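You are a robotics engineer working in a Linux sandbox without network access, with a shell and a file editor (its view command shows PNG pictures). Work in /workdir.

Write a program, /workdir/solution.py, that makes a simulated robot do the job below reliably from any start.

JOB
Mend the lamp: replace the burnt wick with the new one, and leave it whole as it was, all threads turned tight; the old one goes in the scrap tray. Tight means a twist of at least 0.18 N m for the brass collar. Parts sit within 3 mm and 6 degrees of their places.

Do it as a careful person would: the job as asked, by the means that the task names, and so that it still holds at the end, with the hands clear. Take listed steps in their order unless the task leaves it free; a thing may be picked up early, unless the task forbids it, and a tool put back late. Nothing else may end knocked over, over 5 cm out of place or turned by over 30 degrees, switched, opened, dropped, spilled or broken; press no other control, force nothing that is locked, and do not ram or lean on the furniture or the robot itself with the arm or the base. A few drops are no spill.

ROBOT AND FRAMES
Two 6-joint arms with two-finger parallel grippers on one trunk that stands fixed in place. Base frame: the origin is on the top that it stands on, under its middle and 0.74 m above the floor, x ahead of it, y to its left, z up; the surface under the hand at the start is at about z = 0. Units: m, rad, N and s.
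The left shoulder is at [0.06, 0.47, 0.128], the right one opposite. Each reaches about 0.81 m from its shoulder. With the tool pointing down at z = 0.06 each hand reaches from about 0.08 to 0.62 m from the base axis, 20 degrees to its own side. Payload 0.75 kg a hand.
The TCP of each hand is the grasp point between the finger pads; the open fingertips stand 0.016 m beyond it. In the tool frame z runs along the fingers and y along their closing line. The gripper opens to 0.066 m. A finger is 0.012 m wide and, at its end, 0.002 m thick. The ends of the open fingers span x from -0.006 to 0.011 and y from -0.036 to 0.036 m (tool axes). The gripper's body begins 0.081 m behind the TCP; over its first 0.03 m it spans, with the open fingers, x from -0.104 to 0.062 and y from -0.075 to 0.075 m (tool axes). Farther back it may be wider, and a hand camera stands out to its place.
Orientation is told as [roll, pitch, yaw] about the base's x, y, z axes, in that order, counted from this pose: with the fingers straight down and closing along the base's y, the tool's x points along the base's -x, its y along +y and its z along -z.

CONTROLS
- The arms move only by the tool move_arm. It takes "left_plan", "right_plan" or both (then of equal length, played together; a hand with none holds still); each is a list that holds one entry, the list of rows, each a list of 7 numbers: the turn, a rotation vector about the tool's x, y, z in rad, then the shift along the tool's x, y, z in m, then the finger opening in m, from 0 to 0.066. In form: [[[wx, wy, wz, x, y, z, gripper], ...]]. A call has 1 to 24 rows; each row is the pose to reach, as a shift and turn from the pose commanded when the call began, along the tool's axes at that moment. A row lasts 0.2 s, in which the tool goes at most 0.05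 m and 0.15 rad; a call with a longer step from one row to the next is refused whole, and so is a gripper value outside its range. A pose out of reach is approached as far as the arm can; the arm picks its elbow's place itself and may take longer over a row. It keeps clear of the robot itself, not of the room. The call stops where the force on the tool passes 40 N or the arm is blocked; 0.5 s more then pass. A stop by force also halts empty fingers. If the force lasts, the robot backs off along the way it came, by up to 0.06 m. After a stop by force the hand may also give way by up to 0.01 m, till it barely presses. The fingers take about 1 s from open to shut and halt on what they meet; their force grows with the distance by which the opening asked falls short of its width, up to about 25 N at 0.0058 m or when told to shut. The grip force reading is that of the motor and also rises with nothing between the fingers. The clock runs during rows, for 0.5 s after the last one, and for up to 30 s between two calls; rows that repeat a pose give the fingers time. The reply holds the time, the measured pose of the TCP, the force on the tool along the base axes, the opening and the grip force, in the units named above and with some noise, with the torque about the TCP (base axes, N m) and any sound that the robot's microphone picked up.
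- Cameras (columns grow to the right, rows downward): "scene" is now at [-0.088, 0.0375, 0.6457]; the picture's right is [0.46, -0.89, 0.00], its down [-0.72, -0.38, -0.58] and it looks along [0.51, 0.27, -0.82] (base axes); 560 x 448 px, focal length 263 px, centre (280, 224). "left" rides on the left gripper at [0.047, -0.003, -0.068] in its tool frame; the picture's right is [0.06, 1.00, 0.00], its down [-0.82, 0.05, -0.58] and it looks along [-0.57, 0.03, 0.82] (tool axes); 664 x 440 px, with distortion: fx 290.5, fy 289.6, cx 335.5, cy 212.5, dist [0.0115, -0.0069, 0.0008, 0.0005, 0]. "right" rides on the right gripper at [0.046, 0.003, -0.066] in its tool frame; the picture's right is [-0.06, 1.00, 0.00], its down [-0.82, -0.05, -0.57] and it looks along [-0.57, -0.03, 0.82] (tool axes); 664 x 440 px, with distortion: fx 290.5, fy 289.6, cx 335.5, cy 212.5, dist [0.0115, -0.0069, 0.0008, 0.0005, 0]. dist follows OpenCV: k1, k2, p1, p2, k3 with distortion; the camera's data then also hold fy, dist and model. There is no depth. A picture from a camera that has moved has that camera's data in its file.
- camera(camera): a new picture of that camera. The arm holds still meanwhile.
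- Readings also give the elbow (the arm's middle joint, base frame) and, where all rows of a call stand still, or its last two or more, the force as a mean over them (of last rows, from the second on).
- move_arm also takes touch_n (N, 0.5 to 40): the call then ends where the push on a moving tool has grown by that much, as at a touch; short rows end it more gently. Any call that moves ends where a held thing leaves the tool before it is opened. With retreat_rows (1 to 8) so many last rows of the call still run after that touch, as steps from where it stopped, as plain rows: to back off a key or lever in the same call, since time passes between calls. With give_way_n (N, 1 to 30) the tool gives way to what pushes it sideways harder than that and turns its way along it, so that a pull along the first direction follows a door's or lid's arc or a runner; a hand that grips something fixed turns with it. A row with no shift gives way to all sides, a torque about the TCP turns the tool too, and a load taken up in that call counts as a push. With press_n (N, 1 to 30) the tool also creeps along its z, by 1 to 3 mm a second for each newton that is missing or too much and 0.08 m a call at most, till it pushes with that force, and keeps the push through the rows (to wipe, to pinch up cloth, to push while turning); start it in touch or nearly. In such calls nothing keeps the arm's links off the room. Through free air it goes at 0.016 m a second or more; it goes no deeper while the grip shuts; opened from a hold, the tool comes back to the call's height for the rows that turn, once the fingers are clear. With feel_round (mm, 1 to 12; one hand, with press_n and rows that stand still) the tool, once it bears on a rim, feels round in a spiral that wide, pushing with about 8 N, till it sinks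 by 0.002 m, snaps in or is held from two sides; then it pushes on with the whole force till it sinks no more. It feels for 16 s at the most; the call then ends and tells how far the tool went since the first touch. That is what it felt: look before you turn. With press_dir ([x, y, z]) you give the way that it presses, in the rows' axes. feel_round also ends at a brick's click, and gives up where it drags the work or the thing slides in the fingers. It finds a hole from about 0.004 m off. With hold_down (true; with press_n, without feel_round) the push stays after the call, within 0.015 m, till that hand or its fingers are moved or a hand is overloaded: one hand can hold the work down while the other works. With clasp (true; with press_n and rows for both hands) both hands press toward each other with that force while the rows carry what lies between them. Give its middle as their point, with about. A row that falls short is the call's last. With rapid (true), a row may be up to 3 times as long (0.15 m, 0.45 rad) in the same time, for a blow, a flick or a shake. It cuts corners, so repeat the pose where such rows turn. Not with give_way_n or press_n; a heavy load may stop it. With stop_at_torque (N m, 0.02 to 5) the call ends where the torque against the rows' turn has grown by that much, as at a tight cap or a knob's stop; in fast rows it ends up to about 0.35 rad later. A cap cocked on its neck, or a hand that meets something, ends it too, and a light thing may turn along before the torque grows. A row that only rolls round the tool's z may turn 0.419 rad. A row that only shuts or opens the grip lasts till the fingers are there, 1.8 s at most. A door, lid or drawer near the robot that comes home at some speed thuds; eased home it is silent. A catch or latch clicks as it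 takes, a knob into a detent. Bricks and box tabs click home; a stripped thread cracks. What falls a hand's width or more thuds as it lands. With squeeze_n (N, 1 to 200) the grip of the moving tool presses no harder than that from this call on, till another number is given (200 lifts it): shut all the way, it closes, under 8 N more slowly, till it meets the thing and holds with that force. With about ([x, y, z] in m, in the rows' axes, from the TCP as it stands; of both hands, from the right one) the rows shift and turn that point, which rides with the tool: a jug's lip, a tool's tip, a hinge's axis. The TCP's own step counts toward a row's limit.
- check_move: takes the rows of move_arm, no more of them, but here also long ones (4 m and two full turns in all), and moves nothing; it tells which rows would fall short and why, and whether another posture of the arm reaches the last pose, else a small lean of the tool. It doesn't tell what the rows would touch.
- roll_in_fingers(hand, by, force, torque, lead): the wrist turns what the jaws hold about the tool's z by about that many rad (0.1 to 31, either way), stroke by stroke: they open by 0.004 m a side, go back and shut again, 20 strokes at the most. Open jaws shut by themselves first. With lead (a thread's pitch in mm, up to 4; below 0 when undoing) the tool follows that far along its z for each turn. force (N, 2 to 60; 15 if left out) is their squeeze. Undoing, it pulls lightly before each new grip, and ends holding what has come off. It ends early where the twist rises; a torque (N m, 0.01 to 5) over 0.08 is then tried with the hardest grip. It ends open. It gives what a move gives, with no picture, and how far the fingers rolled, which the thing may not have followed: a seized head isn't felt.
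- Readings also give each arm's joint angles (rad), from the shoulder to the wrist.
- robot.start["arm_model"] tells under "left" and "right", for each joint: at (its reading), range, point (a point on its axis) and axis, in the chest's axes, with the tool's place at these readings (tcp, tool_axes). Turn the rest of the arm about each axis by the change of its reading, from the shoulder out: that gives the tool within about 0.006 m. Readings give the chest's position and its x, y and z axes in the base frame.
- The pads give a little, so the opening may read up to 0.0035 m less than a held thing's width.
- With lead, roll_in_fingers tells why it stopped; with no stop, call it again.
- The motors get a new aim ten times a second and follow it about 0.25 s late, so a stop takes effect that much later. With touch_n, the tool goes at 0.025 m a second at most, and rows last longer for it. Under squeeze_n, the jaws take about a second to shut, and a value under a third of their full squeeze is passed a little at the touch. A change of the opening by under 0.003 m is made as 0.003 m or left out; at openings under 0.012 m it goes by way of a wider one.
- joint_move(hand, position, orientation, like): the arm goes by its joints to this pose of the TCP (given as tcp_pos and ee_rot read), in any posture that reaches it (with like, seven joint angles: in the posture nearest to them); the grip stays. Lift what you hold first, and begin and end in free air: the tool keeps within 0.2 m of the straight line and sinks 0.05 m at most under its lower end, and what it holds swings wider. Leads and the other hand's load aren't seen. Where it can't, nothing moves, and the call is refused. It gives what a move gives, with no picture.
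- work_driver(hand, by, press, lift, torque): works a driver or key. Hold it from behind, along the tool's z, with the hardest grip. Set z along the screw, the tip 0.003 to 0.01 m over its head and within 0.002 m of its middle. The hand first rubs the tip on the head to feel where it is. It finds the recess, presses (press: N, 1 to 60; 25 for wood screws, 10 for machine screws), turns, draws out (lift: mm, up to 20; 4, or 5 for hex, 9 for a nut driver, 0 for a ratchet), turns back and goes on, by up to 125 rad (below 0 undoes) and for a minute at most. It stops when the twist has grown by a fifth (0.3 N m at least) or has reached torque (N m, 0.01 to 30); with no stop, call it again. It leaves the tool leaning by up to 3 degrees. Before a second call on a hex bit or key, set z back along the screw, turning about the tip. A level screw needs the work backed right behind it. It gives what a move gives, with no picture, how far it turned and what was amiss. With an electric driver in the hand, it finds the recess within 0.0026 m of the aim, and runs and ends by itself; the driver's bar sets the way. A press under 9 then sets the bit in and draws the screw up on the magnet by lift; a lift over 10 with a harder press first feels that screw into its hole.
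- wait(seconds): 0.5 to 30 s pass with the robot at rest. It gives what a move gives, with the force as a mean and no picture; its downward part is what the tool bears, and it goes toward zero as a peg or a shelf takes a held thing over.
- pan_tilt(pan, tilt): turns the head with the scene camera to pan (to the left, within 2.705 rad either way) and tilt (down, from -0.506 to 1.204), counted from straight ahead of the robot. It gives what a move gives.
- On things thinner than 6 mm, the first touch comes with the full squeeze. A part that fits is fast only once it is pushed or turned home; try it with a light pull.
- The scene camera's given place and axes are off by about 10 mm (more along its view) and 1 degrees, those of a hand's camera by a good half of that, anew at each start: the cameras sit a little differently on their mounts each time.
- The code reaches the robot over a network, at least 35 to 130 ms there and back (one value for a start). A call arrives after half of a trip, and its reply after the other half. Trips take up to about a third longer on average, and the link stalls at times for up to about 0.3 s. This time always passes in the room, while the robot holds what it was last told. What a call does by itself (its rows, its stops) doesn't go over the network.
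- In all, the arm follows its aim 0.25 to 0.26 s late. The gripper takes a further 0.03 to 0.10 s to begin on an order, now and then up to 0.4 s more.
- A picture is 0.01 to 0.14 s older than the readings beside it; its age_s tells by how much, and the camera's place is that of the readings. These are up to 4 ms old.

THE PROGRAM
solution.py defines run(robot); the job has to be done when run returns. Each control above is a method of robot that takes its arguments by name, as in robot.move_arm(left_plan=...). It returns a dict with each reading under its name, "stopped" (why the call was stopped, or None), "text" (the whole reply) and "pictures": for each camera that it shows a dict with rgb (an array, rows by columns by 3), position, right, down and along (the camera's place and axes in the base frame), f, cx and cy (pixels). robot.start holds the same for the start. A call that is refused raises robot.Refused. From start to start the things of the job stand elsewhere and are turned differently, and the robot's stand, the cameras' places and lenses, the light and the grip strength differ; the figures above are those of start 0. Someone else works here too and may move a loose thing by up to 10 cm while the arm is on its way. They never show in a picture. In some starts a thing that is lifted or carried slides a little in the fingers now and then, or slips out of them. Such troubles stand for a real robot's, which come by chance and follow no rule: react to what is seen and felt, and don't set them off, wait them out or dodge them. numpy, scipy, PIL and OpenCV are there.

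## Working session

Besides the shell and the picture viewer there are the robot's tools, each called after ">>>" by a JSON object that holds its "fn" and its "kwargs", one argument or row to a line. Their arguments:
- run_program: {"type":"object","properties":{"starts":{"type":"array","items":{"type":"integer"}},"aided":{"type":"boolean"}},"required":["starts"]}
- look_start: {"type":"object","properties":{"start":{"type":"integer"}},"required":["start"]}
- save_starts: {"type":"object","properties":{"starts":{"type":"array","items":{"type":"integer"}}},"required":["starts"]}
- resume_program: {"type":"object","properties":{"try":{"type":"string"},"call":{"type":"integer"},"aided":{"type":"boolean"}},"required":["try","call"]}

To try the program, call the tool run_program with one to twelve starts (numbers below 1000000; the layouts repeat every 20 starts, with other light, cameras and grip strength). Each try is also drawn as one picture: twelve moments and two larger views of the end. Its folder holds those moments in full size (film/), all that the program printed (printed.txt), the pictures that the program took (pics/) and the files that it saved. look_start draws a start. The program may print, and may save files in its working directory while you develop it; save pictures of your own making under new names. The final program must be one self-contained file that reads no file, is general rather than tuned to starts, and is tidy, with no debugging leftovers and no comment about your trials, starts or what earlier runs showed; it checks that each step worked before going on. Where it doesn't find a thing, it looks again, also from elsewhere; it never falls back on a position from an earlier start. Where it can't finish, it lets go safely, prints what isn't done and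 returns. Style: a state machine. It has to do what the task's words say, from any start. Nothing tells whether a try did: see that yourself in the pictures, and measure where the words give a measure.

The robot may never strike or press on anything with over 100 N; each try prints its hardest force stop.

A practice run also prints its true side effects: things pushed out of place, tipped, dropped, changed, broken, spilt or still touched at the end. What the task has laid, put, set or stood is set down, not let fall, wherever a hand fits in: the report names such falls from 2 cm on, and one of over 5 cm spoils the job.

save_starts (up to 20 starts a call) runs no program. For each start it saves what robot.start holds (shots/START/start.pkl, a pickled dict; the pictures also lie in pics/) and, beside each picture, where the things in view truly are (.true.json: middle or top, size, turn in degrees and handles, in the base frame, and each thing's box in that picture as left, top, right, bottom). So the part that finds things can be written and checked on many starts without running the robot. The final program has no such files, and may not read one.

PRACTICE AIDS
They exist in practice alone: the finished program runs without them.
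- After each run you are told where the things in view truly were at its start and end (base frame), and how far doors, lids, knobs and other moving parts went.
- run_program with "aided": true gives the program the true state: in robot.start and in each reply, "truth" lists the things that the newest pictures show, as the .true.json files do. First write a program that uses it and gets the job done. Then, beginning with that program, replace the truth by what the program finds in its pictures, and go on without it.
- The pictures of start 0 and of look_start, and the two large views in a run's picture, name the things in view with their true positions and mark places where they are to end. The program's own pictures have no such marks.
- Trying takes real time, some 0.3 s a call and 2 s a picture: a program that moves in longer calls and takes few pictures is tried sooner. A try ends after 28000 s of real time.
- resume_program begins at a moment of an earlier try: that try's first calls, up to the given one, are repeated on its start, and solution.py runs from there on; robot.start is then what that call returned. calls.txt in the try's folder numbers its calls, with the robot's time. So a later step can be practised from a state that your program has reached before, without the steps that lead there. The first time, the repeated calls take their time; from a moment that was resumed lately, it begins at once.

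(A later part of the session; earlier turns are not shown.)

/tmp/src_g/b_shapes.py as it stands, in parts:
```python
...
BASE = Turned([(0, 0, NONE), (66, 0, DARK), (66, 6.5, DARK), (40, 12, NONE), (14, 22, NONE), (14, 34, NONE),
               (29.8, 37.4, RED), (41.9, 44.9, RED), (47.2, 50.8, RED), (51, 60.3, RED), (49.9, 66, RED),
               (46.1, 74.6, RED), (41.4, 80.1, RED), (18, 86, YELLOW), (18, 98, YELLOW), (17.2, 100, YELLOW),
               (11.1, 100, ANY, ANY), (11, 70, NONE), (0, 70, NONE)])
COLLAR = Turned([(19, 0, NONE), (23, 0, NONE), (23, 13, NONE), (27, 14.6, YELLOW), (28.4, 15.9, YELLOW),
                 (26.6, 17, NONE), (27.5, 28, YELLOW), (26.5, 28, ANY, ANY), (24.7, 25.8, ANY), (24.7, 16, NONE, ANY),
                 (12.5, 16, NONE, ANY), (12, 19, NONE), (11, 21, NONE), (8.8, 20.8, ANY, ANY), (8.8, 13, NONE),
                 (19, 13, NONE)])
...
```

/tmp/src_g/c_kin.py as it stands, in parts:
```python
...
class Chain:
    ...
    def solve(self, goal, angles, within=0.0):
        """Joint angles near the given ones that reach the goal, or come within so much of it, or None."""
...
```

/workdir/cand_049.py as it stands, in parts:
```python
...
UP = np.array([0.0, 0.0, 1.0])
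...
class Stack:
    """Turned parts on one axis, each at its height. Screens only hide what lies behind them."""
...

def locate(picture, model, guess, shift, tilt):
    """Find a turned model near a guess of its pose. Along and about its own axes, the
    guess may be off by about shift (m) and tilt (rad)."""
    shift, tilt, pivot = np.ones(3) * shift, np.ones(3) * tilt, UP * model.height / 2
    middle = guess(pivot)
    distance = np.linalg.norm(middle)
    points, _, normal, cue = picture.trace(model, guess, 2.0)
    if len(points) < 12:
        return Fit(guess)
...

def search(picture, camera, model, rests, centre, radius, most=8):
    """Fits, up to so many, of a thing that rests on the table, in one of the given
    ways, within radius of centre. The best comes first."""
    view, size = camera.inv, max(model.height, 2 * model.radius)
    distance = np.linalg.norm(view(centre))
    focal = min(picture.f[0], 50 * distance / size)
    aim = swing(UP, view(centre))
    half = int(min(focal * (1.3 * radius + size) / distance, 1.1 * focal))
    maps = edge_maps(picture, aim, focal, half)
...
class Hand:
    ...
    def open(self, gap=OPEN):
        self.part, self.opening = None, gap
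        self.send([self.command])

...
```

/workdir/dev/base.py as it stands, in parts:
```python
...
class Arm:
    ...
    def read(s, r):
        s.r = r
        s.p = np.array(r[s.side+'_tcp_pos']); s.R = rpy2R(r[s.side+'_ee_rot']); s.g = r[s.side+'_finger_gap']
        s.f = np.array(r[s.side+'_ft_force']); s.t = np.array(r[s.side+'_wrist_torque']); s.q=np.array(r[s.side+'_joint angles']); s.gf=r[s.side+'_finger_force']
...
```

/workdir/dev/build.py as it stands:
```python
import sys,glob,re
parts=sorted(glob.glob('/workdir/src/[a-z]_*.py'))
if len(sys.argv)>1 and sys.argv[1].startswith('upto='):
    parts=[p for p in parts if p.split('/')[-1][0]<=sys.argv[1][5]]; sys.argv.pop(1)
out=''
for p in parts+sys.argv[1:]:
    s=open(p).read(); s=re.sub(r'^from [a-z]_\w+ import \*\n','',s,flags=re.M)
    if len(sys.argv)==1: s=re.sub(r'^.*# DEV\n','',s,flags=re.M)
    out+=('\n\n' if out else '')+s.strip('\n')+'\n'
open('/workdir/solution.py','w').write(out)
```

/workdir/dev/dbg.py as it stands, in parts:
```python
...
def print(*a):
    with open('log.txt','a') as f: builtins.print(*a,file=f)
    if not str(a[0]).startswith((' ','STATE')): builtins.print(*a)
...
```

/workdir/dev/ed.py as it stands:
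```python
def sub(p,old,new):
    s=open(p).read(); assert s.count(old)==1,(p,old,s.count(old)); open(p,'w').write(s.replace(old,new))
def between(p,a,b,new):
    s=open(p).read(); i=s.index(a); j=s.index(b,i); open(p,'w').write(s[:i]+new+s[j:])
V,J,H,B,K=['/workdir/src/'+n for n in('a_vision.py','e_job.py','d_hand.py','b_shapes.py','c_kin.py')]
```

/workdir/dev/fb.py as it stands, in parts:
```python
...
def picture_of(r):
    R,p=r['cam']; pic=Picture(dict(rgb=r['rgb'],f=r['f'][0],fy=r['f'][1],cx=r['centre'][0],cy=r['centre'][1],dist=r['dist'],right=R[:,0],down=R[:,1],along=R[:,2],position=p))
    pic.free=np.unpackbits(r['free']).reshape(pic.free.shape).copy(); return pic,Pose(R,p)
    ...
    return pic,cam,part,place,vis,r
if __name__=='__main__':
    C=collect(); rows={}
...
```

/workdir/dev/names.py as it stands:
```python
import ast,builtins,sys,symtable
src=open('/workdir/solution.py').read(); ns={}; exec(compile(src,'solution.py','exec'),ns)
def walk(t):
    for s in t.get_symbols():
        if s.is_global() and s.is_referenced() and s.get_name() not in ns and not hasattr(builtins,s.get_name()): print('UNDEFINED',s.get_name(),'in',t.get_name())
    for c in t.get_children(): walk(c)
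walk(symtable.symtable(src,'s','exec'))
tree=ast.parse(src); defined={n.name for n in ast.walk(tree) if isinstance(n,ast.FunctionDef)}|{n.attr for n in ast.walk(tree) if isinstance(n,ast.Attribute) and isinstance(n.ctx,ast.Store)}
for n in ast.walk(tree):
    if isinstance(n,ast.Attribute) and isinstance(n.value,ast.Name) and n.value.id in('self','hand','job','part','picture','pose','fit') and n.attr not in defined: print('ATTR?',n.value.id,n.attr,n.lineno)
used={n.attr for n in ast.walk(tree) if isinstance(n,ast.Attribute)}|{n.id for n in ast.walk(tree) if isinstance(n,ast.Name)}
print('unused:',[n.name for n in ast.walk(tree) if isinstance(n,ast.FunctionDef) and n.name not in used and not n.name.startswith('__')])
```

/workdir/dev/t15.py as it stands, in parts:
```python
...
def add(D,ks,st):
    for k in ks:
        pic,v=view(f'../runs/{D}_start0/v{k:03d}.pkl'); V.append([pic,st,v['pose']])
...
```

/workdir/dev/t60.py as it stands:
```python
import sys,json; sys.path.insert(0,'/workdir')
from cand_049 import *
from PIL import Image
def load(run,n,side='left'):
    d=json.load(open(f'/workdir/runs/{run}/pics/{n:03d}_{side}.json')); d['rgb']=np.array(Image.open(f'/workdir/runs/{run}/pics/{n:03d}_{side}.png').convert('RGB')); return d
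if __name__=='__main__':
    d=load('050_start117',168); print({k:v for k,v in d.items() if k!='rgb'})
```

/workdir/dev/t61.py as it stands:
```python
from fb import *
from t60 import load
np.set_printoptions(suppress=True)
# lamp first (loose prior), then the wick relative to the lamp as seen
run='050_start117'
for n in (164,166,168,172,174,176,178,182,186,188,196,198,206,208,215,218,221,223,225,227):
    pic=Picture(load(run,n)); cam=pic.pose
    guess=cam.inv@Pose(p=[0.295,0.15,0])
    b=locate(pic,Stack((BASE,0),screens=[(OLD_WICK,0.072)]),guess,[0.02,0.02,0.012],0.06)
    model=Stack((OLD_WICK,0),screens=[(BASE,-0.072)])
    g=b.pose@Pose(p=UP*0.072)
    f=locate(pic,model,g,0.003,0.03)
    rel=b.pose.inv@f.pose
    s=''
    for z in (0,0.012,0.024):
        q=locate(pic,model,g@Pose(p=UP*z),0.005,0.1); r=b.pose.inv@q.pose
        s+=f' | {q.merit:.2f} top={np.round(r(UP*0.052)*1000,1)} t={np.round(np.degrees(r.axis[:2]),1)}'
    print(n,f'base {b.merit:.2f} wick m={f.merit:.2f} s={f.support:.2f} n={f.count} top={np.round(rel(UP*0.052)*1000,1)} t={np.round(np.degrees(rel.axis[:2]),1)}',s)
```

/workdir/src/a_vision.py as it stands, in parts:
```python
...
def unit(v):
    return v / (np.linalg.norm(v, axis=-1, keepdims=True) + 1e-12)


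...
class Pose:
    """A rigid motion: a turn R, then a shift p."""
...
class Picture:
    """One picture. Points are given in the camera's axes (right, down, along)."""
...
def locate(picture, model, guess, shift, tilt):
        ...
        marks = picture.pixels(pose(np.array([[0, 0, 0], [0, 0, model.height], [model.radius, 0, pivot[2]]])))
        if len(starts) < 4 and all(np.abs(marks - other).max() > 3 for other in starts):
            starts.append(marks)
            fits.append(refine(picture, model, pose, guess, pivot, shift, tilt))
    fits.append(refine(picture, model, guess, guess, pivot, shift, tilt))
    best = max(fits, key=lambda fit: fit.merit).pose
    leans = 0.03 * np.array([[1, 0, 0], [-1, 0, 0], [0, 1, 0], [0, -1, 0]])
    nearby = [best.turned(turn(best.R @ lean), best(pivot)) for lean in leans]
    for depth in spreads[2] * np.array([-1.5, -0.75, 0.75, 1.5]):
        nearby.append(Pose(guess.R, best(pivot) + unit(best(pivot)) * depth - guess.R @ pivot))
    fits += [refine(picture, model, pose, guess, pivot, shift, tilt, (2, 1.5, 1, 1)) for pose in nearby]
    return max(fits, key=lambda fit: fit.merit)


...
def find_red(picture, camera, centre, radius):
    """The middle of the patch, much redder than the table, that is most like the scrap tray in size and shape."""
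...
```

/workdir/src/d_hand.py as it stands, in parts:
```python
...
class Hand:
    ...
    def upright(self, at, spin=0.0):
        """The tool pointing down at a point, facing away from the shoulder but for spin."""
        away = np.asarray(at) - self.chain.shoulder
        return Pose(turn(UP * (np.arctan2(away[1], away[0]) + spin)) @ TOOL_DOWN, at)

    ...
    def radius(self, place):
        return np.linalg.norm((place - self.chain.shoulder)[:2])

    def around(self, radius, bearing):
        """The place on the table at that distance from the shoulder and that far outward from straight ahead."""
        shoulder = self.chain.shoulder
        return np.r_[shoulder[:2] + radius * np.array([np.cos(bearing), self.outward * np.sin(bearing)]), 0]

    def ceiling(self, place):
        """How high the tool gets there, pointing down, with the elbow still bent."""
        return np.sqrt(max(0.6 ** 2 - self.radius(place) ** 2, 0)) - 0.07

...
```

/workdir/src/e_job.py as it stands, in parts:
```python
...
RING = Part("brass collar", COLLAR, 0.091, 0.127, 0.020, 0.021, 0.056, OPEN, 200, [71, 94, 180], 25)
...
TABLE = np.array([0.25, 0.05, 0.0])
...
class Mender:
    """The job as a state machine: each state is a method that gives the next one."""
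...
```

```bash
cd /workdir/dev; cat > /tmp/e4.py <<'EOF'
from ed import *
sub(V, '''    for depth in spreads[2] * np.array([-1.5, -0.75, 0.75, 1.5]):
        nearby.append(Pose(guess.R, best(pivot) + unit(best(pivot)) * depth - guess.R @ pivot))
''', '''    top = best(2 * pivot)
    nearby += [Pose(guess.R, top + unit(top) * depth - guess.R @ (2 * pivot))
               for depth in spreads[2] * np.array([-1.5, -0.75, 0.75, 1.5])]
''')
EOF
PYTHONPATH=. python3 /tmp/e4.py; python3 t61.py | cut -c1-170
```

```text
164 base 0.72 wick m=0.60 s=0.60 n=117 top=[  1.5  -1.  123.4] t=[-0.4  0.5]  | 0.60 top=[  1.5  -1.  123.1] t=[-0.3  0.5] | 0.50 top=[ -2.3   3.7 137.9] t=[ 0.9 -0.2] | 
166 base 0.68 wick m=0.59 s=0.60 n=138 top=[  1.5  -1.2 123.1] t=[-0.  -0.2]  | 0.60 top=[  1.6  -1.4 122.5] t=[ 0.3 -0.4] | 0.47 top=[ -2.2   3.5 134.7] t=[ 1.  -0.3] | 
168 base 0.58 wick m=0.59 s=0.60 n=183 top=[  1.7  -1.8 122.4] t=[ 0.5 -0.8]  | 0.60 top=[  1.1  -1.  123.6] t=[ 0.8 -1. ] | 0.53 top=[  1.1  -0.9 123.8] t=[ 0.7 -1. ] | 
172 base 0.72 wick m=0.62 s=0.63 n=117 top=[  1.6  -1.4 121.9] t=[-0.1  0.5]  | 0.62 top=[  1.6  -1.5 121.5] t=[0.  0.5] | 0.53 top=[ -2.1   3.3 137. ] t=[ 0.8 -0.3] | 0.
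174 base 0.73 wick m=0.62 s=0.63 n=122 top=[  1.5  -1.  123.3] t=[-0.3  0.2]  | 0.63 top=[  1.6  -1.3 122.5] t=[-0.1  0.1] | 0.56 top=[  1.4  -0.9 123.6] t=[-0.4  0.3] | 
176 base 0.74 wick m=0.61 s=0.62 n=127 top=[  1.4  -1.2 122.6] t=[-0.1 -0. ]  | 0.62 top=[  1.4  -1.1 122.7] t=[-0.2  0. ] | 0.47 top=[ -1.5   2.1 132.2] t=[0.  0.9] | 0.
178 base 0.63 wick m=0.61 s=0.62 n=170 top=[  1.7  -1.7 122.5] t=[ 0.4 -0.4]  | 0.61 top=[  1.8  -1.8 122.3] t=[ 0.5 -0.6] | 0.54 top=[  1.7  -1.7 122.5] t=[ 0.5 -0.5] | 
182 base 0.73 wick m=0.60 s=0.61 n=125 top=[  1.4  -1.  123.2] t=[-0.2  0. ]  | 0.60 top=[  1.4  -1.1 123. ] t=[-0.2 -0. ] | 0.48 top=[ -2.5   4.1 136.5] t=[0.9 0.1] | 0.
186 base 0.74 wick m=0.62 s=0.63 n=122 top=[  1.3  -1.  123.1] t=[-0.3  0.3]  | 0.63 top=[  1.3  -1.  123.1] t=[-0.4  0.3] | 0.49 top=[ -1.4   2.2 133.1] t=[0.2 1.3] | 0.
188 base 0.75 wick m=0.60 s=0.61 n=122 top=[  1.4  -1.  123. ] t=[-0.3  0.3]  | 0.60 top=[  1.4  -1.1 122.9] t=[-0.3  0.2] | 0.54 top=[  1.2  -0.7 124. ] t=[-0.7  0.4] | 
196 base 0.73 wick m=0.68 s=0.68 n=119 top=[  1.5  -1.2 122.8] t=[-0.2  0.4]  | 0.68 top=[  1.5  -1.2 122.6] t=[-0.2  0.4] | 0.53 top=[ -2.5   2.7 138.1] t=[ 0.2 -1.9] | 
198 base 0.73 wick m=0.63 s=0.64 n=122 top=[  1.5  -1.2 122.5] t=[-0.4  0.3]  | 0.64 top=[  1.6  -1.3 122.2] t=[-0.3  0.3] | 0.57 top=[  1.4  -1.  123.2] t=[-0.6  0.5] | 
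206 base 0.73 wick m=0.58 s=0.59 n=123 top=[  1.6  -1.4 122.3] t=[ 0.1 -0.1]  | 0.59 top=[  1.6  -1.4 122.1] t=[ 0.1 -0.1] | 0.49 top=[ -2.4   4.2 136.7] t=[1.1 0.2] | 0.
208 base 0.72 wick m=0.64 s=0.65 n=119 top=[  1.5  -1.2 123.2] t=[-0.5  0.3]  | 0.65 top=[  1.5  -1.3 122.8] t=[-0.5  0.3] | 0.57 top=[ -2.3   3.9 138.1] t=[-0.1  1.1] | 
215 base 0.61 wick m=0.62 s=0.63 n=173 top=[  1.6  -1.6 122.7] t=[ 0.2 -0.6]  | 0.63 top=[  1.7  -1.7 122.4] t=[ 0.4 -0.7] | 0.55 top=[  1.5  -1.4 122.9] t=[ 0.3 -0.8] | 
218 base 0.74 wick m=0.63 s=0.64 n=123 top=[  1.4  -1.4 122.5] t=[-0.  0.]  | 0.64 top=[  1.5  -1.5 122.1] t=[0.1 0. ] | 0.48 top=[ -2.3   3.8 136.3] t=[ 0.9 -0.1] | 0.44
221 base 0.72 wick m=0.68 s=0.69 n=112 top=[  1.5  -1.2 122.6] t=[-0.3  0.5]  | 0.68 top=[  1.5  -1.2 122.6] t=[-0.4  0.6] | 0.61 top=[  1.4  -0.8 124. ] t=[-0.8  0.8] | 
223 base 0.69 wick m=0.58 s=0.59 n=137 top=[  1.3  -0.9 123.5] t=[-0.4  0. ]  | 0.58 top=[  1.3  -0.9 123.5] t=[-0.4 -0. ] | 0.48 top=[ -1.3   2.  131.7] t=[0.  1.1] | 0.
225 base 0.57 wick m=0.59 s=0.60 n=188 top=[  1.7  -1.7 122.7] t=[ 0.3 -0.7]  | 0.59 top=[  1.7  -1.8 122.6] t=[ 0.4 -0.7] | 0.52 top=[  1.6  -1.7 122.7] t=[ 0.2 -0.7] | 
227 base 0.50 wick m=0.60 s=0.60 n=199 top=[  0.9  -0.9 123.7] t=[ 0.9 -0.9]  | 0.59 top=[  0.9  -0.9 123.6] t=[ 1. -1.] | 0.49 top=[  0.9  -1.  123.8] t=[0.6 0.2] | 0.28
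```

```bash
cd /workdir/dev; nproc; cat > t62.py <<'EOF'
import os; os.environ['OMP_NUM_THREADS']='1'; os.environ['OPENBLAS_NUM_THREADS']='1'
from fb import *
import random
from multiprocessing import Pool
cv2.setNumThreads(1)
import inspect
old=open('/workdir/cand_049.py').read(); old=old[old.index('def locate('):old.index('def search(')]
exec(old.replace('def locate(','def locate_old('))
G=globals()
def one(f):
    try: r=pickle.load(open(f,'rb')); pic,cam=picture_of(r)
    except Exception: return []
    pic.slot=Pose(*r['mount']),r['gap']; out=[]; seen=set()
    for layers,screens,pose,guess,merit in r['fits']:
        name=layers[0][0]
        if name in seen or name.endswith('_') or r['gap']<0.039 or abs(r['gap']-0.0525)<0.003: continue
        seen.add(name)
        model=Stack(*[(G[n],z) for n,z in layers],screens=[(G[n],z) for n,z in screens]); guess=Pose(*guess)
        kind='lamp' if name=='BASE' else 'seated' if screens else 'table'
        sh,ti=(0.003,0.03) if kind=='seated' else (np.array([0.012,0.012,0.005]),0.025)
        a,b=locate_old(pic,model,guess,sh,ti),locate(pic,model,guess,sh,ti)
        h=UP*model.height*0.8
        out.append((name,kind,f,a.merit,b.merit,np.linalg.norm(a.pose(h)-b.pose(h)),np.linalg.norm(a.pose(h)-guess(h)),np.linalg.norm(b.pose(h)-guess(h))))
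    return out
if __name__=='__main__':
    files=[f for f in glob.glob('/workdir/runs/0[2-5]*_start*/v*.pkl') if int(f.split('/')[-2][:3])>=26]
    random.seed(1); random.shuffle(files); print(len(files))
    with Pool(os.cpu_count()) as p: R=sum(p.map(one,files[:900],10),[])
    for key in sorted({r[:2] for r in R}):
        X=np.array([r[3:] for r in R if r[:2]==key]); ch=X[X[:,2]>0.001]
        print(key,len(X),'merit %.3f->%.3f'%(X[:,0].mean(),X[:,1].mean()),'changed',len(ch),'' if not len(ch) else 'off-guess mm %.1f->%.1f merit %.2f->%.2f farther:%d'%(ch[:,3].mean()*1e3,ch[:,4].mean()*1e3,ch[:,0].mean(),ch[:,1].mean(),(ch[:,4]>ch[:,3]+0.001).sum()))
    for r in R:
        if r[7]>r[6]+0.002: print(r[0],r[1],r[2][14:],np.round(r[3:5],2),np.round(np.array(r[5:])*1e3,1))
EOF
time timeout 570 python3 t62.py
```

```text
2
6637
('BASE', 'lamp') 310 merit 0.760->0.760 changed 2 off-guess mm 1.3->3.6 merit 0.55->0.60 farther:1
('CHIMNEY', 'seated') 52 merit 0.715->0.716 changed 0 
('CHIMNEY', 'table') 42 merit 0.705->0.707 changed 0 
('COLLAR', 'seated') 199 merit 0.664->0.664 changed 0 
('COLLAR', 'table') 42 merit 0.718->0.718 changed 0 
('CONE', 'seated') 18 merit 0.821->0.821 changed 0 
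('CONE', 'table') 10 merit 0.635->0.635 changed 0 
('NEW_WICK', 'seated') 8 merit 0.682->0.685 changed 0 
('NEW_WICK', 'table') 69 merit 0.691->0.691 changed 0 
('OLD_WICK', 'seated') 33 merit 0.657->0.670 changed 3 off-guess mm 1.9->2.0 merit 0.51->0.62 farther:1
('OLD_WICK', 'table') 15 merit 0.785->0.785 changed 0 
BASE lamp 034_start51/v315.pkl [0.57 0.58] [4.3 1.  4.8]
real	6m53.692s
user	13m31.327s
sys	0m0.538s
```

```bash
cd /workdir; python3 dev/build.py; awk 'length>120' solution.py; grep -n "LOG\|STAT\b\|DEV\|RESUME\|pickle" solution.py; python3 dev/names.py; diff cand_049.py solution.py; cp solution.py cand_052.py
```

```text
UNDEFINED self in top
UNDEFINED part in top
unused: []
392,394c392,397
<     for lean in 0.03 * np.array([[1, 0, 0], [-1, 0, 0], [0, 1, 0], [0, -1, 0]]):
<         pose = best.turned(turn(best.R @ lean), best(pivot))
<         fits.append(refine(picture, model, pose, guess, pivot, shift, tilt, (2, 1.5, 1, 1)))
---
>     leans = 0.03 * np.array([[1, 0, 0], [-1, 0, 0], [0, 1, 0], [0, -1, 0]])
>     nearby = [best.turned(turn(best.R @ lean), best(pivot)) for lean in leans]
>     top = best(2 * pivot)
>     nearby += [Pose(guess.R, top + unit(top) * depth - guess.R @ (2 * pivot))
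>                for depth in spreads[2] * np.array([-1.5, -0.75, 0.75, 1.5])]
>     fits += [refine(picture, model, pose, guess, pivot, shift, tilt, (2, 1.5, 1, 1)) for pose in nearby]
1254c1257,1258
<             perched = best_fit(locate(picture, model, guess @ Pose(p=UP * z), 0.005, 0.1) for z in (0, 0.012, 0.024))
---
>             rises = np.array([0, 0.012, 0.024]) + part.seat - seat
>             perched = best_fit(locate(picture, model, guess @ Pose(p=UP * rise), 0.005, 0.1) for rise in rises)
```

>>> {"fn": "run_program", "kwargs": {
  "starts": [125,126,127,128,129,130,131,132,133,134]
}}

```text
start 125: the program ran to its end; ended at 510 s after 408 calls; force stops 0; side effects: none; picture: runs/052_start125/film.png
truly, at the start (base frame, m): new wick middle [0.14, -0.133, 0.034], turned -9.0 degrees; flame cone middle [0.295, 0.1, 0.124], turned -90.0 degrees; glass chimney middle [0.295, 0.1, 0.174], turned -90.0 degrees; brass collar middle [0.295, 0.1, 0.105], turned -90.0 degrees; burnt wick middle [0.295, 0.1, 0.106], turned -90.0 degrees; lamp scrap top [0.255, 0.41, 0.004], turned -90.0 degrees; scrap tray middle [0.255, 0.41, 0.011], turned -90.0 degrees; oil lamp base middle [0.295, 0.1, 0.05], turned -90.0 degrees; leaflet middle [0.517, 0.161, 0.133], turned -98.0 degrees; wick holder middle [0.235, -0.2, 0.017], turned -90.0 degrees
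truly, at the end (base frame, m): flame cone middle [0.295, 0.101, 0.124], turned -90.0 degrees; glass chimney middle [0.296, 0.101, 0.174], turned -90.0 degrees; brass collar middle [0.295, 0.1, 0.105], turned 5.0 degrees; burnt wick middle [0.256, 0.411, 0.038], turned -47.0 degrees; lamp scrap top [0.255, 0.41, 0.004], turned -90.0 degrees; scrap tray middle [0.255, 0.41, 0.011], turned -90.0 degrees; wick holder middle [0.235, -0.2, 0.017], turned -90.0 degrees; oil lamp base middle [0.295, 0.1, 0.05], turned -88.0 degrees; leaflet middle [0.517, 0.161, 0.133], turned -98.0 degrees
The lamp is whole again with its new wick, and the burnt one is in the scrap tray.

start 126: the program ran to its end; ended at 5 s after 4 calls; force stops 0; side effects: none; picture: runs/052_start126/film.png
truly, at the start (base frame, m): new wick middle [0.108, -0.109, 0.034], turned 54.0 degrees; flame cone middle [0.295, 0.05, 0.124], turned -90.0 degrees; glass chimney middle [0.295, 0.05, 0.174], turned -90.0 degrees; brass collar middle [0.295, 0.05, 0.105], turned -90.0 degrees; burnt wick middle [0.295, 0.05, 0.106], turned -90.0 degrees; lamp scrap top [0.255, 0.36, 0.004], turned -90.0 degrees; leaflet middle [0.492, 0.179, 0.133], turned -87.0 degrees; oil lamp base middle [0.295, 0.05, 0.05], turned -90.0 degrees; scrap tray middle [0.255, 0.36, 0.011], turned -90.0 degrees; wick holder middle [0.235, -0.25, 0.017], turned -90.0 degrees
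truly, at the end (base frame, m): new wick middle [0.108, -0.109, 0.034], turned 54.0 degrees; flame cone middle [0.295, 0.05, 0.124], turned -90.0 degrees; glass chimney middle [0.295, 0.05, 0.174], turned -90.0 degrees; brass collar middle [0.295, 0.05, 0.105], turned -90.0 degrees; burnt wick middle [0.295, 0.05, 0.106], turned -90.0 degrees; lamp scrap top [0.255, 0.36, 0.004], turned -90.0 degrees; scrap tray middle [0.255, 0.36, 0.011], turned -90.0 degrees; wick holder middle [0.235, -0.25, 0.017], turned -90.0 degrees; leaflet middle [0.492, 0.179, 0.133], turned -87.0 degrees
Trouble: a pose is out of the left arm's reach
Trouble: a pose is out of the left arm's reach
Trouble: a pose is out of the left arm's reach
Trouble: a pose is out of the left arm's reach
Trouble: a pose is out of the left arm's reach
Not done: the burnt wick is not in the scrap tray; the new wick has not been fitted; the brass collar has not been fitted; the flame cone has not been fitted; the glass chimney has not been fitted; the collar has not been tightened

start 127: the program ran to its end; ended at 450 s after 355 calls; force stops 0; side effects: none; picture: runs/052_start127/film.png
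truly, at the start (base frame, m): new wick middle [0.263, 0.016, 0.034], turned -14.0 degrees; flame cone middle [0.295, 0.15, 0.124], turned -90.0 degrees; glass chimney middle [0.295, 0.15, 0.174], turned -90.0 degrees; brass collar middle [0.295, 0.15, 0.105], turned -90.0 degrees; burnt wick middle [0.295, 0.15, 0.106], turned -90.0 degrees; lamp scrap top [0.255, 0.46, 0.004], turned -90.0 degrees; scrap tray middle [0.255, 0.46, 0.011], turned -90.0 degrees; oil lamp base middle [0.295, 0.15, 0.05], turned -90.0 degrees; wick holder middle [0.235, -0.15, 0.017], turned -90.0 degrees
truly, at the end (base frame, m): flame cone middle [0.295, 0.15, 0.124], turned -90.0 degrees; glass chimney middle [0.296, 0.149, 0.174], turned -93.0 degrees; brass collar middle [0.295, 0.15, 0.105], turned 10.0 degrees; burnt wick middle [0.257, 0.458, 0.038], turned -45.0 degrees; lamp scrap top [0.255, 0.46, 0.004], turned -90.0 degrees; scrap tray middle [0.255, 0.46, 0.011], turned -90.0 degrees; oil lamp base middle [0.295, 0.15, 0.05], turned -90.0 degrees; wick holder middle [0.235, -0.15, 0.017], turned -90.0 degrees
The lamp is whole again with its new wick, and the burnt one is in the scrap tray.

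start 128: the program ran to its end; ended at 539 s after 441 calls; force stops 0; side effects: none; picture: runs/052_start128/film.png
truly, at the start (base frame, m): new wick middle [0.237, -0.131, 0.034], turned 116.0 degrees; flame cone middle [0.295, 0.05, 0.124], turned -90.0 degrees; glass chimney middle [0.295, 0.05, 0.174], turned -90.0 degrees; brass collar middle [0.295, 0.05, 0.105], turned -90.0 degrees; burnt wick middle [0.295, 0.05, 0.106], turned -90.0 degrees; lamp scrap top [0.255, 0.36, 0.004], turned -90.0 degrees; oil lamp base middle [0.295, 0.05, 0.05], turned -90.0 degrees; leaflet middle [0.554, 0.176, 0.133], turned -85.0 degrees; scrap tray middle [0.255, 0.36, 0.011], turned -90.0 degrees; wick holder middle [0.235, -0.25, 0.017], turned -90.0 degrees
truly, at the end (base frame, m): flame cone middle [0.297, 0.053, 0.124], turned -90.0 degrees; glass chimney middle [0.297, 0.053, 0.174], turned -91.0 degrees; brass collar middle [0.297, 0.052, 0.105], turned -6.0 degrees; burnt wick middle [0.254, 0.362, 0.038], turned -55.0 degrees; lamp scrap top [0.255, 0.36, 0.004], turned -90.0 degrees; scrap tray middle [0.255, 0.36, 0.011], turned -90.0 degrees; wick holder middle [0.235, -0.25, 0.017], turned -90.0 degrees; oil lamp base middle [0.297, 0.052, 0.05], turned -87.0 degrees; leaflet middle [0.554, 0.176, 0.133], turned -85.0 degrees
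The lamp is whole again with its new wick, and the burnt one is in the scrap tray.

start 129: the program ran to its end; ended at 493 s after 391 calls; force stops 0; side effects: none; picture: runs/052_start129/film.png
truly, at the start (base frame, m): new wick middle [0.338, -0.013, 0.034], turned 135.0 degrees; flame cone middle [0.295, 0.15, 0.124], turned -90.0 degrees; glass chimney middle [0.295, 0.15, 0.174], turned -90.0 degrees; brass collar middle [0.295, 0.15, 0.105], turned -90.0 degrees; lamp scrap top [0.255, 0.46, 0.004], turned -90.0 degrees; scrap tray middle [0.255, 0.46, 0.011], turned -90.0 degrees; oil lamp base middle [0.295, 0.15, 0.05], turned -90.0 degrees; leaflet middle [0.53, 0.154, 0.133], turned -94.0 degrees
truly, at the end (base frame, m): flame cone middle [0.296, 0.15, 0.124], turned -91.0 degrees; glass chimney middle [0.296, 0.151, 0.174], turned -91.0 degrees; brass collar middle [0.296, 0.15, 0.105], turned -7.0 degrees; burnt wick middle [0.256, 0.46, 0.038], turned -38.0 degrees; lamp scrap top [0.255, 0.46, 0.004], turned -90.0 degrees; scrap tray middle [0.255, 0.46, 0.011], turned -90.0 degrees; oil lamp base middle [0.296, 0.15, 0.05], turned -91.0 degrees; wick holder middle [0.235, -0.15, 0.017], turned -90.0 degrees
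The lamp is whole again with its new wick, and the burnt one is in the scrap tray.

start 130: the program ran to its end; ended at 465 s after 373 calls; force stops 0; side effects: none; picture: runs/052_start130/film.png
truly, at the start (base frame, m): new wick middle [0.263, -0.082, 0.034], turned -28.0 degrees; flame cone middle [0.295, 0.1, 0.124], turned -90.0 degrees; glass chimney middle [0.295, 0.1, 0.174], turned -90.0 degrees; brass collar middle [0.295, 0.1, 0.105], turned -90.0 degrees; burnt wick middle [0.295, 0.1, 0.106], turned -90.0 degrees; lamp scrap top [0.255, 0.41, 0.004], turned -90.0 degrees; scrap tray middle [0.255, 0.41, 0.011], turned -90.0 degrees; oil lamp base middle [0.295, 0.1, 0.05], turned -90.0 degrees; leaflet middle [0.583, 0.224, 0.133], turned -97.0 degrees; wick holder middle [0.235, -0.2, 0.017], turned -90.0 degrees
truly, at the end (base frame, m): flame cone middle [0.294, 0.102, 0.124], turned -90.0 degrees; glass chimney middle [0.294, 0.101, 0.174], turned -90.0 degrees; brass collar middle [0.294, 0.101, 0.105], turned 9.0 degrees; burnt wick middle [0.253, 0.413, 0.038], turned -48.0 degrees; lamp scrap top [0.255, 0.41, 0.004], turned -90.0 degrees; scrap tray middle [0.255, 0.41, 0.011], turned -90.0 degrees; wick holder middle [0.235, -0.2, 0.017], turned -90.0 degrees; oil lamp base middle [0.294, 0.101, 0.05], turned -90.0 degrees; leaflet middle [0.583, 0.224, 0.133], turned -97.0 degrees
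The lamp is whole again with its new wick, and the burnt one is in the scrap tray.

start 131: the program ran to its end; ended at 505 s after 393 calls; force stops 0; side effects: none; picture: runs/052_start131/film.png
truly, at the start (base frame, m): new wick middle [0.087, -0.101, 0.034], turned -23.0 degrees; flame cone middle [0.295, 0.15, 0.124], turned -90.0 degrees; glass chimney middle [0.295, 0.15, 0.174], turned -90.0 degrees; brass collar middle [0.295, 0.15, 0.105], turned -90.0 degrees; lamp scrap top [0.255, 0.46, 0.004], turned -90.0 degrees; scrap tray middle [0.255, 0.46, 0.011], turned -90.0 degrees; leaflet middle [0.507, 0.194, 0.133], turned -93.0 degrees; oil lamp base middle [0.295, 0.15, 0.05], turned -90.0 degrees; wick holder middle [0.235, -0.15, 0.017], turned -90.0 degrees
truly, at the end (base frame, m): flame cone middle [0.294, 0.151, 0.124], turned -91.0 degrees; glass chimney middle [0.294, 0.149, 0.174], turned -90.0 degrees; brass collar middle [0.294, 0.15, 0.105], turned -4.0 degrees; burnt wick middle [0.253, 0.46, 0.038], turned -43.0 degrees; lamp scrap top [0.255, 0.46, 0.004], turned -90.0 degrees; scrap tray middle [0.255, 0.46, 0.011], turned -90.0 degrees; oil lamp base middle [0.294, 0.15, 0.05], turned -90.0 degrees; wick holder middle [0.235, -0.15, 0.017], turned -90.0 degrees; leaflet middle [0.507, 0.194, 0.133], turned -93.0 degrees
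The lamp is whole again with its new wick, and the burnt one is in the scrap tray.

start 132: the program ran to its end; ended at 457 s after 377 calls; force stops 0; side effects: none; picture: runs/052_start132/film.png
truly, at the start (base frame, m): new wick middle [0.272, -0.01, 0.034], turned -175.0 degrees; flame cone middle [0.295, 0.15, 0.124], turned -90.0 degrees; glass chimney middle [0.295, 0.15, 0.174], turned -90.0 degrees; brass collar middle [0.295, 0.15, 0.105], turned -90.0 degrees; burnt wick middle [0.295, 0.15, 0.106], turned -90.0 degrees; lamp scrap top [0.255, 0.46, 0.004], turned -90.0 degrees; scrap tray middle [0.255, 0.46, 0.011], turned -90.0 degrees; oil lamp base middle [0.295, 0.15, 0.05], turned -90.0 degrees; wick holder middle [0.235, -0.15, 0.017], turned -90.0 degrees
truly, at the end (base frame, m): flame cone middle [0.295, 0.15, 0.124], turned -90.0 degrees; glass chimney middle [0.296, 0.149, 0.174], turned -91.0 degrees; brass collar middle [0.295, 0.15, 0.105], turned 13.0 degrees; burnt wick middle [0.255, 0.46, 0.038], turned -39.0 degrees; lamp scrap top [0.255, 0.46, 0.004], turned -90.0 degrees; scrap tray middle [0.255, 0.46, 0.011], turned -90.0 degrees; oil lamp base middle [0.295, 0.15, 0.05], turned -90.0 degrees; wick holder middle [0.235, -0.15, 0.017], turned -90.0 degrees
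The lamp is whole again with its new wick, and the burnt one is in the scrap tray.

start 133: the program ran to its end; ended at 524 s after 410 calls; force stops 0; side effects: none; picture: runs/052_start133/film.png
truly, at the start (base frame, m): new wick middle [0.226, -0.041, 0.034], turned -169.0 degrees; flame cone middle [0.295, 0.15, 0.124], turned -90.0 degrees; glass chimney middle [0.295, 0.15, 0.174], turned -90.0 degrees; brass collar middle [0.295, 0.15, 0.105], turned -90.0 degrees; lamp scrap top [0.255, 0.46, 0.004], turned -90.0 degrees; scrap tray middle [0.255, 0.46, 0.011], turned -90.0 degrees; oil lamp base middle [0.295, 0.15, 0.05], turned -90.0 degrees; leaflet middle [0.555, 0.176, 0.133], turned -84.0 degrees; wick holder middle [0.235, -0.15, 0.017], turned -90.0 degrees
truly, at the end (base frame, m): flame cone middle [0.292, 0.152, 0.124], turned -92.0 degrees; glass chimney middle [0.292, 0.152, 0.174], turned -95.0 degrees; brass collar middle [0.293, 0.152, 0.105], turned 14.0 degrees; burnt wick middle [0.253, 0.459, 0.038], turned -39.0 degrees; lamp scrap top [0.255, 0.46, 0.004], turned -90.0 degrees; scrap tray middle [0.255, 0.46, 0.011], turned -90.0 degrees; oil lamp base middle [0.293, 0.152, 0.05], turned -91.0 degrees; wick holder middle [0.235, -0.15, 0.017], turned -90.0 degrees
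The lamp is whole again with its new wick, and the burnt one is in the scrap tray.

start 134: the program ran to its end; ended at 512 s after 429 calls; force stops 0; side effects: none; picture: runs/052_start134/film.png
truly, at the start (base frame, m): new wick middle [0.326, -0.093, 0.034], turned 10.0 degrees; flame cone middle [0.295, 0.15, 0.124], turned -90.0 degrees; glass chimney middle [0.295, 0.15, 0.174], turned -90.0 degrees; brass collar middle [0.295, 0.15, 0.105], turned -90.0 degrees; burnt wick middle [0.295, 0.15, 0.106], turned -90.0 degrees; lamp scrap top [0.255, 0.46, 0.004], turned -90.0 degrees; scrap tray middle [0.255, 0.46, 0.011], turned -90.0 degrees; oil lamp base middle [0.295, 0.15, 0.05], turned -90.0 degrees; leaflet middle [0.574, 0.152, 0.133], turned -82.0 degrees; wick holder middle [0.235, -0.15, 0.017], turned -90.0 degrees
truly, at the end (base frame, m): flame cone middle [0.295, 0.15, 0.124], turned -91.0 degrees; glass chimney middle [0.295, 0.149, 0.174], turned -89.0 degrees; brass collar middle [0.295, 0.15, 0.105], turned 9.0 degrees; burnt wick middle [0.253, 0.461, 0.038], turned -39.0 degrees; lamp scrap top [0.255, 0.46, 0.004], turned -90.0 degrees; scrap tray middle [0.255, 0.46, 0.011], turned -90.0 degrees; oil lamp base middle [0.295, 0.15, 0.05], turned -90.0 degrees; wick holder middle [0.235, -0.15, 0.017], turned -90.0 degrees
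The lamp is whole again with its new wick, and the burnt one is in the scrap tray.
```

>>> {"fn": "save_starts", "kwargs": {
  "starts": [126]
}}

```text
shots/126: start.pkl, pics/000_scene.true.json, pics/000_right.true.json, pics/000_left.true.json
```

View /workdir/runs/052_start126/pics/000_scene.png

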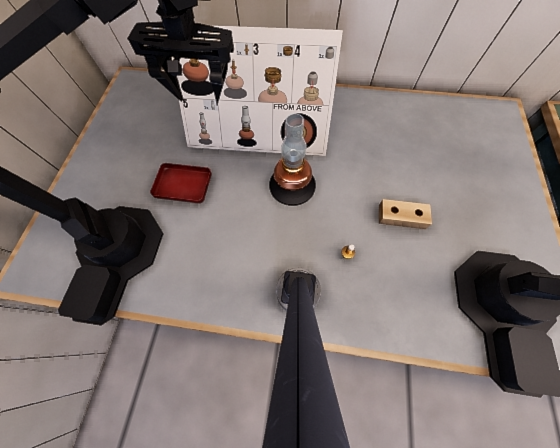

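```bash
cd /workdir; cat runs/052_start126/calls.txt; ls runs/052_start126/pics; cat dev/t55.py; sed -n '/def vantage/,/def free_places/p' src/e_job.py
```

```text
1 2.2 s move_arm
2 2.2 s camera
3 4.5 s move_arm
4 5.2 s move_arm
000_left.json
000_left.png
000_right.json
000_right.png
000_scene.json
000_scene.png
002_scene.json
002_scene.png
from fb import *
class R: start=pickle.load(open('/workdir/shots/99/start.pkl','rb'))
job=Mender(R); job.lamp=np.array([.295,.05,0]); job.tray=np.array([.255,.36,0]); job.fitted=[BURNT,RING,CAP]; job.scene=Picture(R.start['pictures']['scene'])
job.unsure=GLASS; bad=0;n=0;worst=1;ymax=0
rng=np.random.default_rng(0)
P=[p for p in np.c_[rng.uniform(-.14,.45,700),rng.uniform(-.6,.6,700),np.zeros(700)] if job.on_table(p)]
for p in P:
    nearer=job.left.radius(p)<job.right.radius(p); hand=job.left if nearer or job.within_reach(job.left,p) else job.right
    goal=job.vantage(hand,p,rng.choice([.27,.12,.19])); ang=hand.angles; n+=1
    for w in job.route(hand,goal)+[goal]:
        ang=hand.chain.solve(w,ang,0.012)
        if ang is None: bad+=1; print('unreach',(p*100).round(),(w.p*100).round(),end='; '); break
        pts=w(gripper_points(OPEN)); worst=min(worst,np.hypot(*pts.T[:2]).min()); ymax=max(ymax,np.abs(pts[:,1]).max())
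    else: hand.angles=ang
print(); print(n,bad,'nearest to mast',worst,'ymax',ymax)
    def vantage(self, hand, place, height=0.27):
        """A pose from which the hand's camera looks down on a place. It is drawn
        back from the mast, the leaflet, the walls and what is too tall to reach over."""
        x, y, _ = place - hand.chain.shoulder
        bearing = np.clip(np.arctan2(y * hand.outward, x), -2.0, 0.55)
        for radius in np.linspace(np.clip(hand.radius(place) - 0.015, 0.17, 0.51), 0.17, 35):
            at = np.clip(hand.around(radius, bearing), [-0.1, -SIDE, 0], [0.325 + 0.35 * height, SIDE, 0])
            floor = self.floor(hand.upright(at), outline(hand), 0.025)
            if np.linalg.norm(at) > 0.18 and floor < hand.ceiling(at):
                break
        return hand.upright(at + UP * max(min(height, hand.ceiling(at)), floor))

    def on_table(self, place):
        """Whether a place is between the arms and short of the leaflet, or a little beyond on bare table."""
        clear = min(np.hypot(*place[:2]) - 0.055, *(hand.radius(place) - 0.1 for hand in self.hands))
        if clear < 0 or abs(place[1]) > SIDE + 0.03 or not -0.14 < place[0] < 0.52:
            return False
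        if place[0] < 0.4:
            return True
        _, table, shown = plan_view(self.scene, self.scene.pose, self.lamp - [0.1, 0, 0], 0.2, 0.0)
        colour = plan_view(self.scene, self.scene.pose, place, 0.03, 0.0)[1] - np.median(table[shown], 0)
        return ((np.abs(colour[..., 0] + 8) < 13) & (np.linalg.norm(colour[..., 1:], axis=2) < 7)).mean() > 0.5

    def free_places(self, part, hands):
```

```bash
cd /workdir/dev; cat > t63.py <<'EOF'
from fb import *
from t60 import load
np.set_printoptions(suppress=True,precision=3)
LOG=lambda *a:None
class R:
    start=pickle.load(open('/workdir/shots/126/start.pkl','rb'))
for k,v in R.start.items():
    if k.startswith(('left','right','head')): print(k,v)
job=Mender(R)
for n in (0,2):
    pic=Picture(load('052_start126',n,'scene'))
    fits=search(pic,pic.pose,Stack((BASE,0),(COLLAR,RING.seat)),[Pose()],TABLE,0.33)
    print(n,[((pic.pose@f.pose).p,round(f.merit,2)) for f in fits[:3]], find_red(pic,pic.pose,TABLE+[0,.2,0],.4))
EOF
python3 t63.py
```

```text
left_tcp_pos [0.2743, 0.2235, 0.3046]
left_ee_rot [0.01, 0.009, 0.0]
left_ft_force [0.3, 0.6, -0.4]
left_wrist_torque [0.02, 0.04, 0.0]
left_finger_gap 0.0659
left_finger_force 0.2
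left_joint angles [0.855, -0.07, 0.0, 1.396, 0.0, 1.829, 0.853]
left_elbow [0.085, 0.4412, 0.4309]
right_tcp_pos [0.3011, -0.47, 0.3251]
right_ee_rot [0.0, 0.011, 0.002]
right_ft_force [-0.4, 0.5, 0.8]
right_wrist_torque [-0.05, -0.01, -0.01]
right_finger_gap 0.0659
right_finger_force 0.0
right_joint angles [0.0, -0.333, 0.0, 1.585, 0.0, 1.901, -0.003]
right_elbow [0.0179, -0.4699, 0.4309]
head pan, tilt [0.14, 1.148]
0 [(array([ 0.318,  0.033, -0.012]), 0.59), (array([ 0.512,  0.027, -0.01 ]), 0.32), (array([ 0.555,  0.238, -0.001]), 0.3)] [0.269 0.336 0.   ]
2 [(array([ 0.318,  0.033, -0.012]), 0.59), (array([ 0.505,  0.026, -0.005]), 0.37), (array([ 0.599,  0.128, -0.004]), 0.3)] [0.269 0.336 0.   ]
```

```bash
cd /workdir/dev; cat > t64.py <<'EOF'
from fb import *
np.set_printoptions(suppress=True,precision=3)
class R: start=pickle.load(open('/workdir/shots/126/start.pkl','rb'))
job=Mender(R); h=job.left
for r in (.47,.48,.49,.495,.50,.507,.52):
    p=h.around(r,-1.06); z=0.15; ang=h.angles; e272=None
    while True:
        a=h.chain.solve(h.upright(p+UP*z),ang)
        if a is None: break
        ang=a; z+=0.002
        if abs(z-0.272)<0.001: e272=a[2]
    print(r,'max z %.3f'%z,'ceiling %.3f'%h.ceiling(p),'elbow at .272',e272)
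# hand-frame lamp radius in earlier logs
for d in sorted(glob.glob('/workdir/runs/0[2-5]*_start*')):
    if not os.path.exists(d+'/log.txt'): continue
    L=open(d+'/log.txt').read()
    if 'BASE(295, 50)' not in L[:600]: continue
    X=[np.array(m.split(),float)/1000 for m in re.findall(r'\] BASE m=0\.[5-9]\d s=\S+ n=\d+ at=\[(.*?)\]',L)]
    if X: rr=[h.radius(x) for x in X]; print(d[14:],np.round(rr[:4],3),'max %.3f'%max(rr),end=' || ')
EOF
python3 t64.py
```

```text
0.47 max z 0.310 ceiling 0.303 elbow at .272 0.7690556515662426
0.48 max z 0.298 ceiling 0.290 elbow at .272 0.6650150075937704
0.49 max z 0.286 ceiling 0.276 elbow at .272 0.5296125127239459
0.495 max z 0.278 ceiling 0.269 elbow at .272 0.4345008469523543
0.5 max z 0.272 ceiling 0.262 elbow at .272 0.2467399010792413
0.507 max z 0.260 ceiling 0.251 elbow at .272 None
0.52 max z 0.240 ceiling 0.229 elbow at .272 None
027_start19 [0.477 0.49  0.491 0.491] max 0.493 || 029_start24 [0.477 0.474 0.469 0.472] max 0.482 || 029_start26 [0.488 0.477 0.477 0.477] max 0.488 || 030_start24 [0.482 0.479 0.476 0.474] max 0.482 || 030_start28 [0.488 0.483 0.481 0.481] max 0.488 || 030_start35 [0.479 0.485 0.484 0.482] max 0.485 || 031_start39 [0.483 0.483 0.484 0.485] max 0.488 || 031_start41 [0.495 0.48  0.479 0.478] max 0.495 || 031_start44 [0.476 0.486 0.483 0.483] max 0.486 || 031_start46 [0.49  0.478 0.477 0.477] max 0.490 || 031_start48 [0.492 0.476 0.477 0.476] max 0.492 || 034_start55 [0.48  0.484 0.484 0.485] max 0.485 || 034_start59 [0.482 0.484 0.485 0.485] max 0.488 || 034_start61 [0.492 0.482 0.482 0.482] max 0.492 || 036_start75 [0.483 0.483 0.482 0.481] max 0.484 || 036_start79 [0.483 0.483 0.482 0.483] max 0.487 || 036_start81 [0.498 0.475 0.472 0.472] max 0.498 || 036_start84 [0.47  0.49  0.489 0.489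] max 0.490 || 045_start99 [0.469 0.479 0.483 0.485] max 0.486 || 046_start99 [0.47  0.481 0.484 0.485] max 0.486 || 047_start104 [0.473 0.484 0.482 0.482] max 0.484 || 048_start104 [0.476 0.482 0.48  0.481] max 0.486 || 
```

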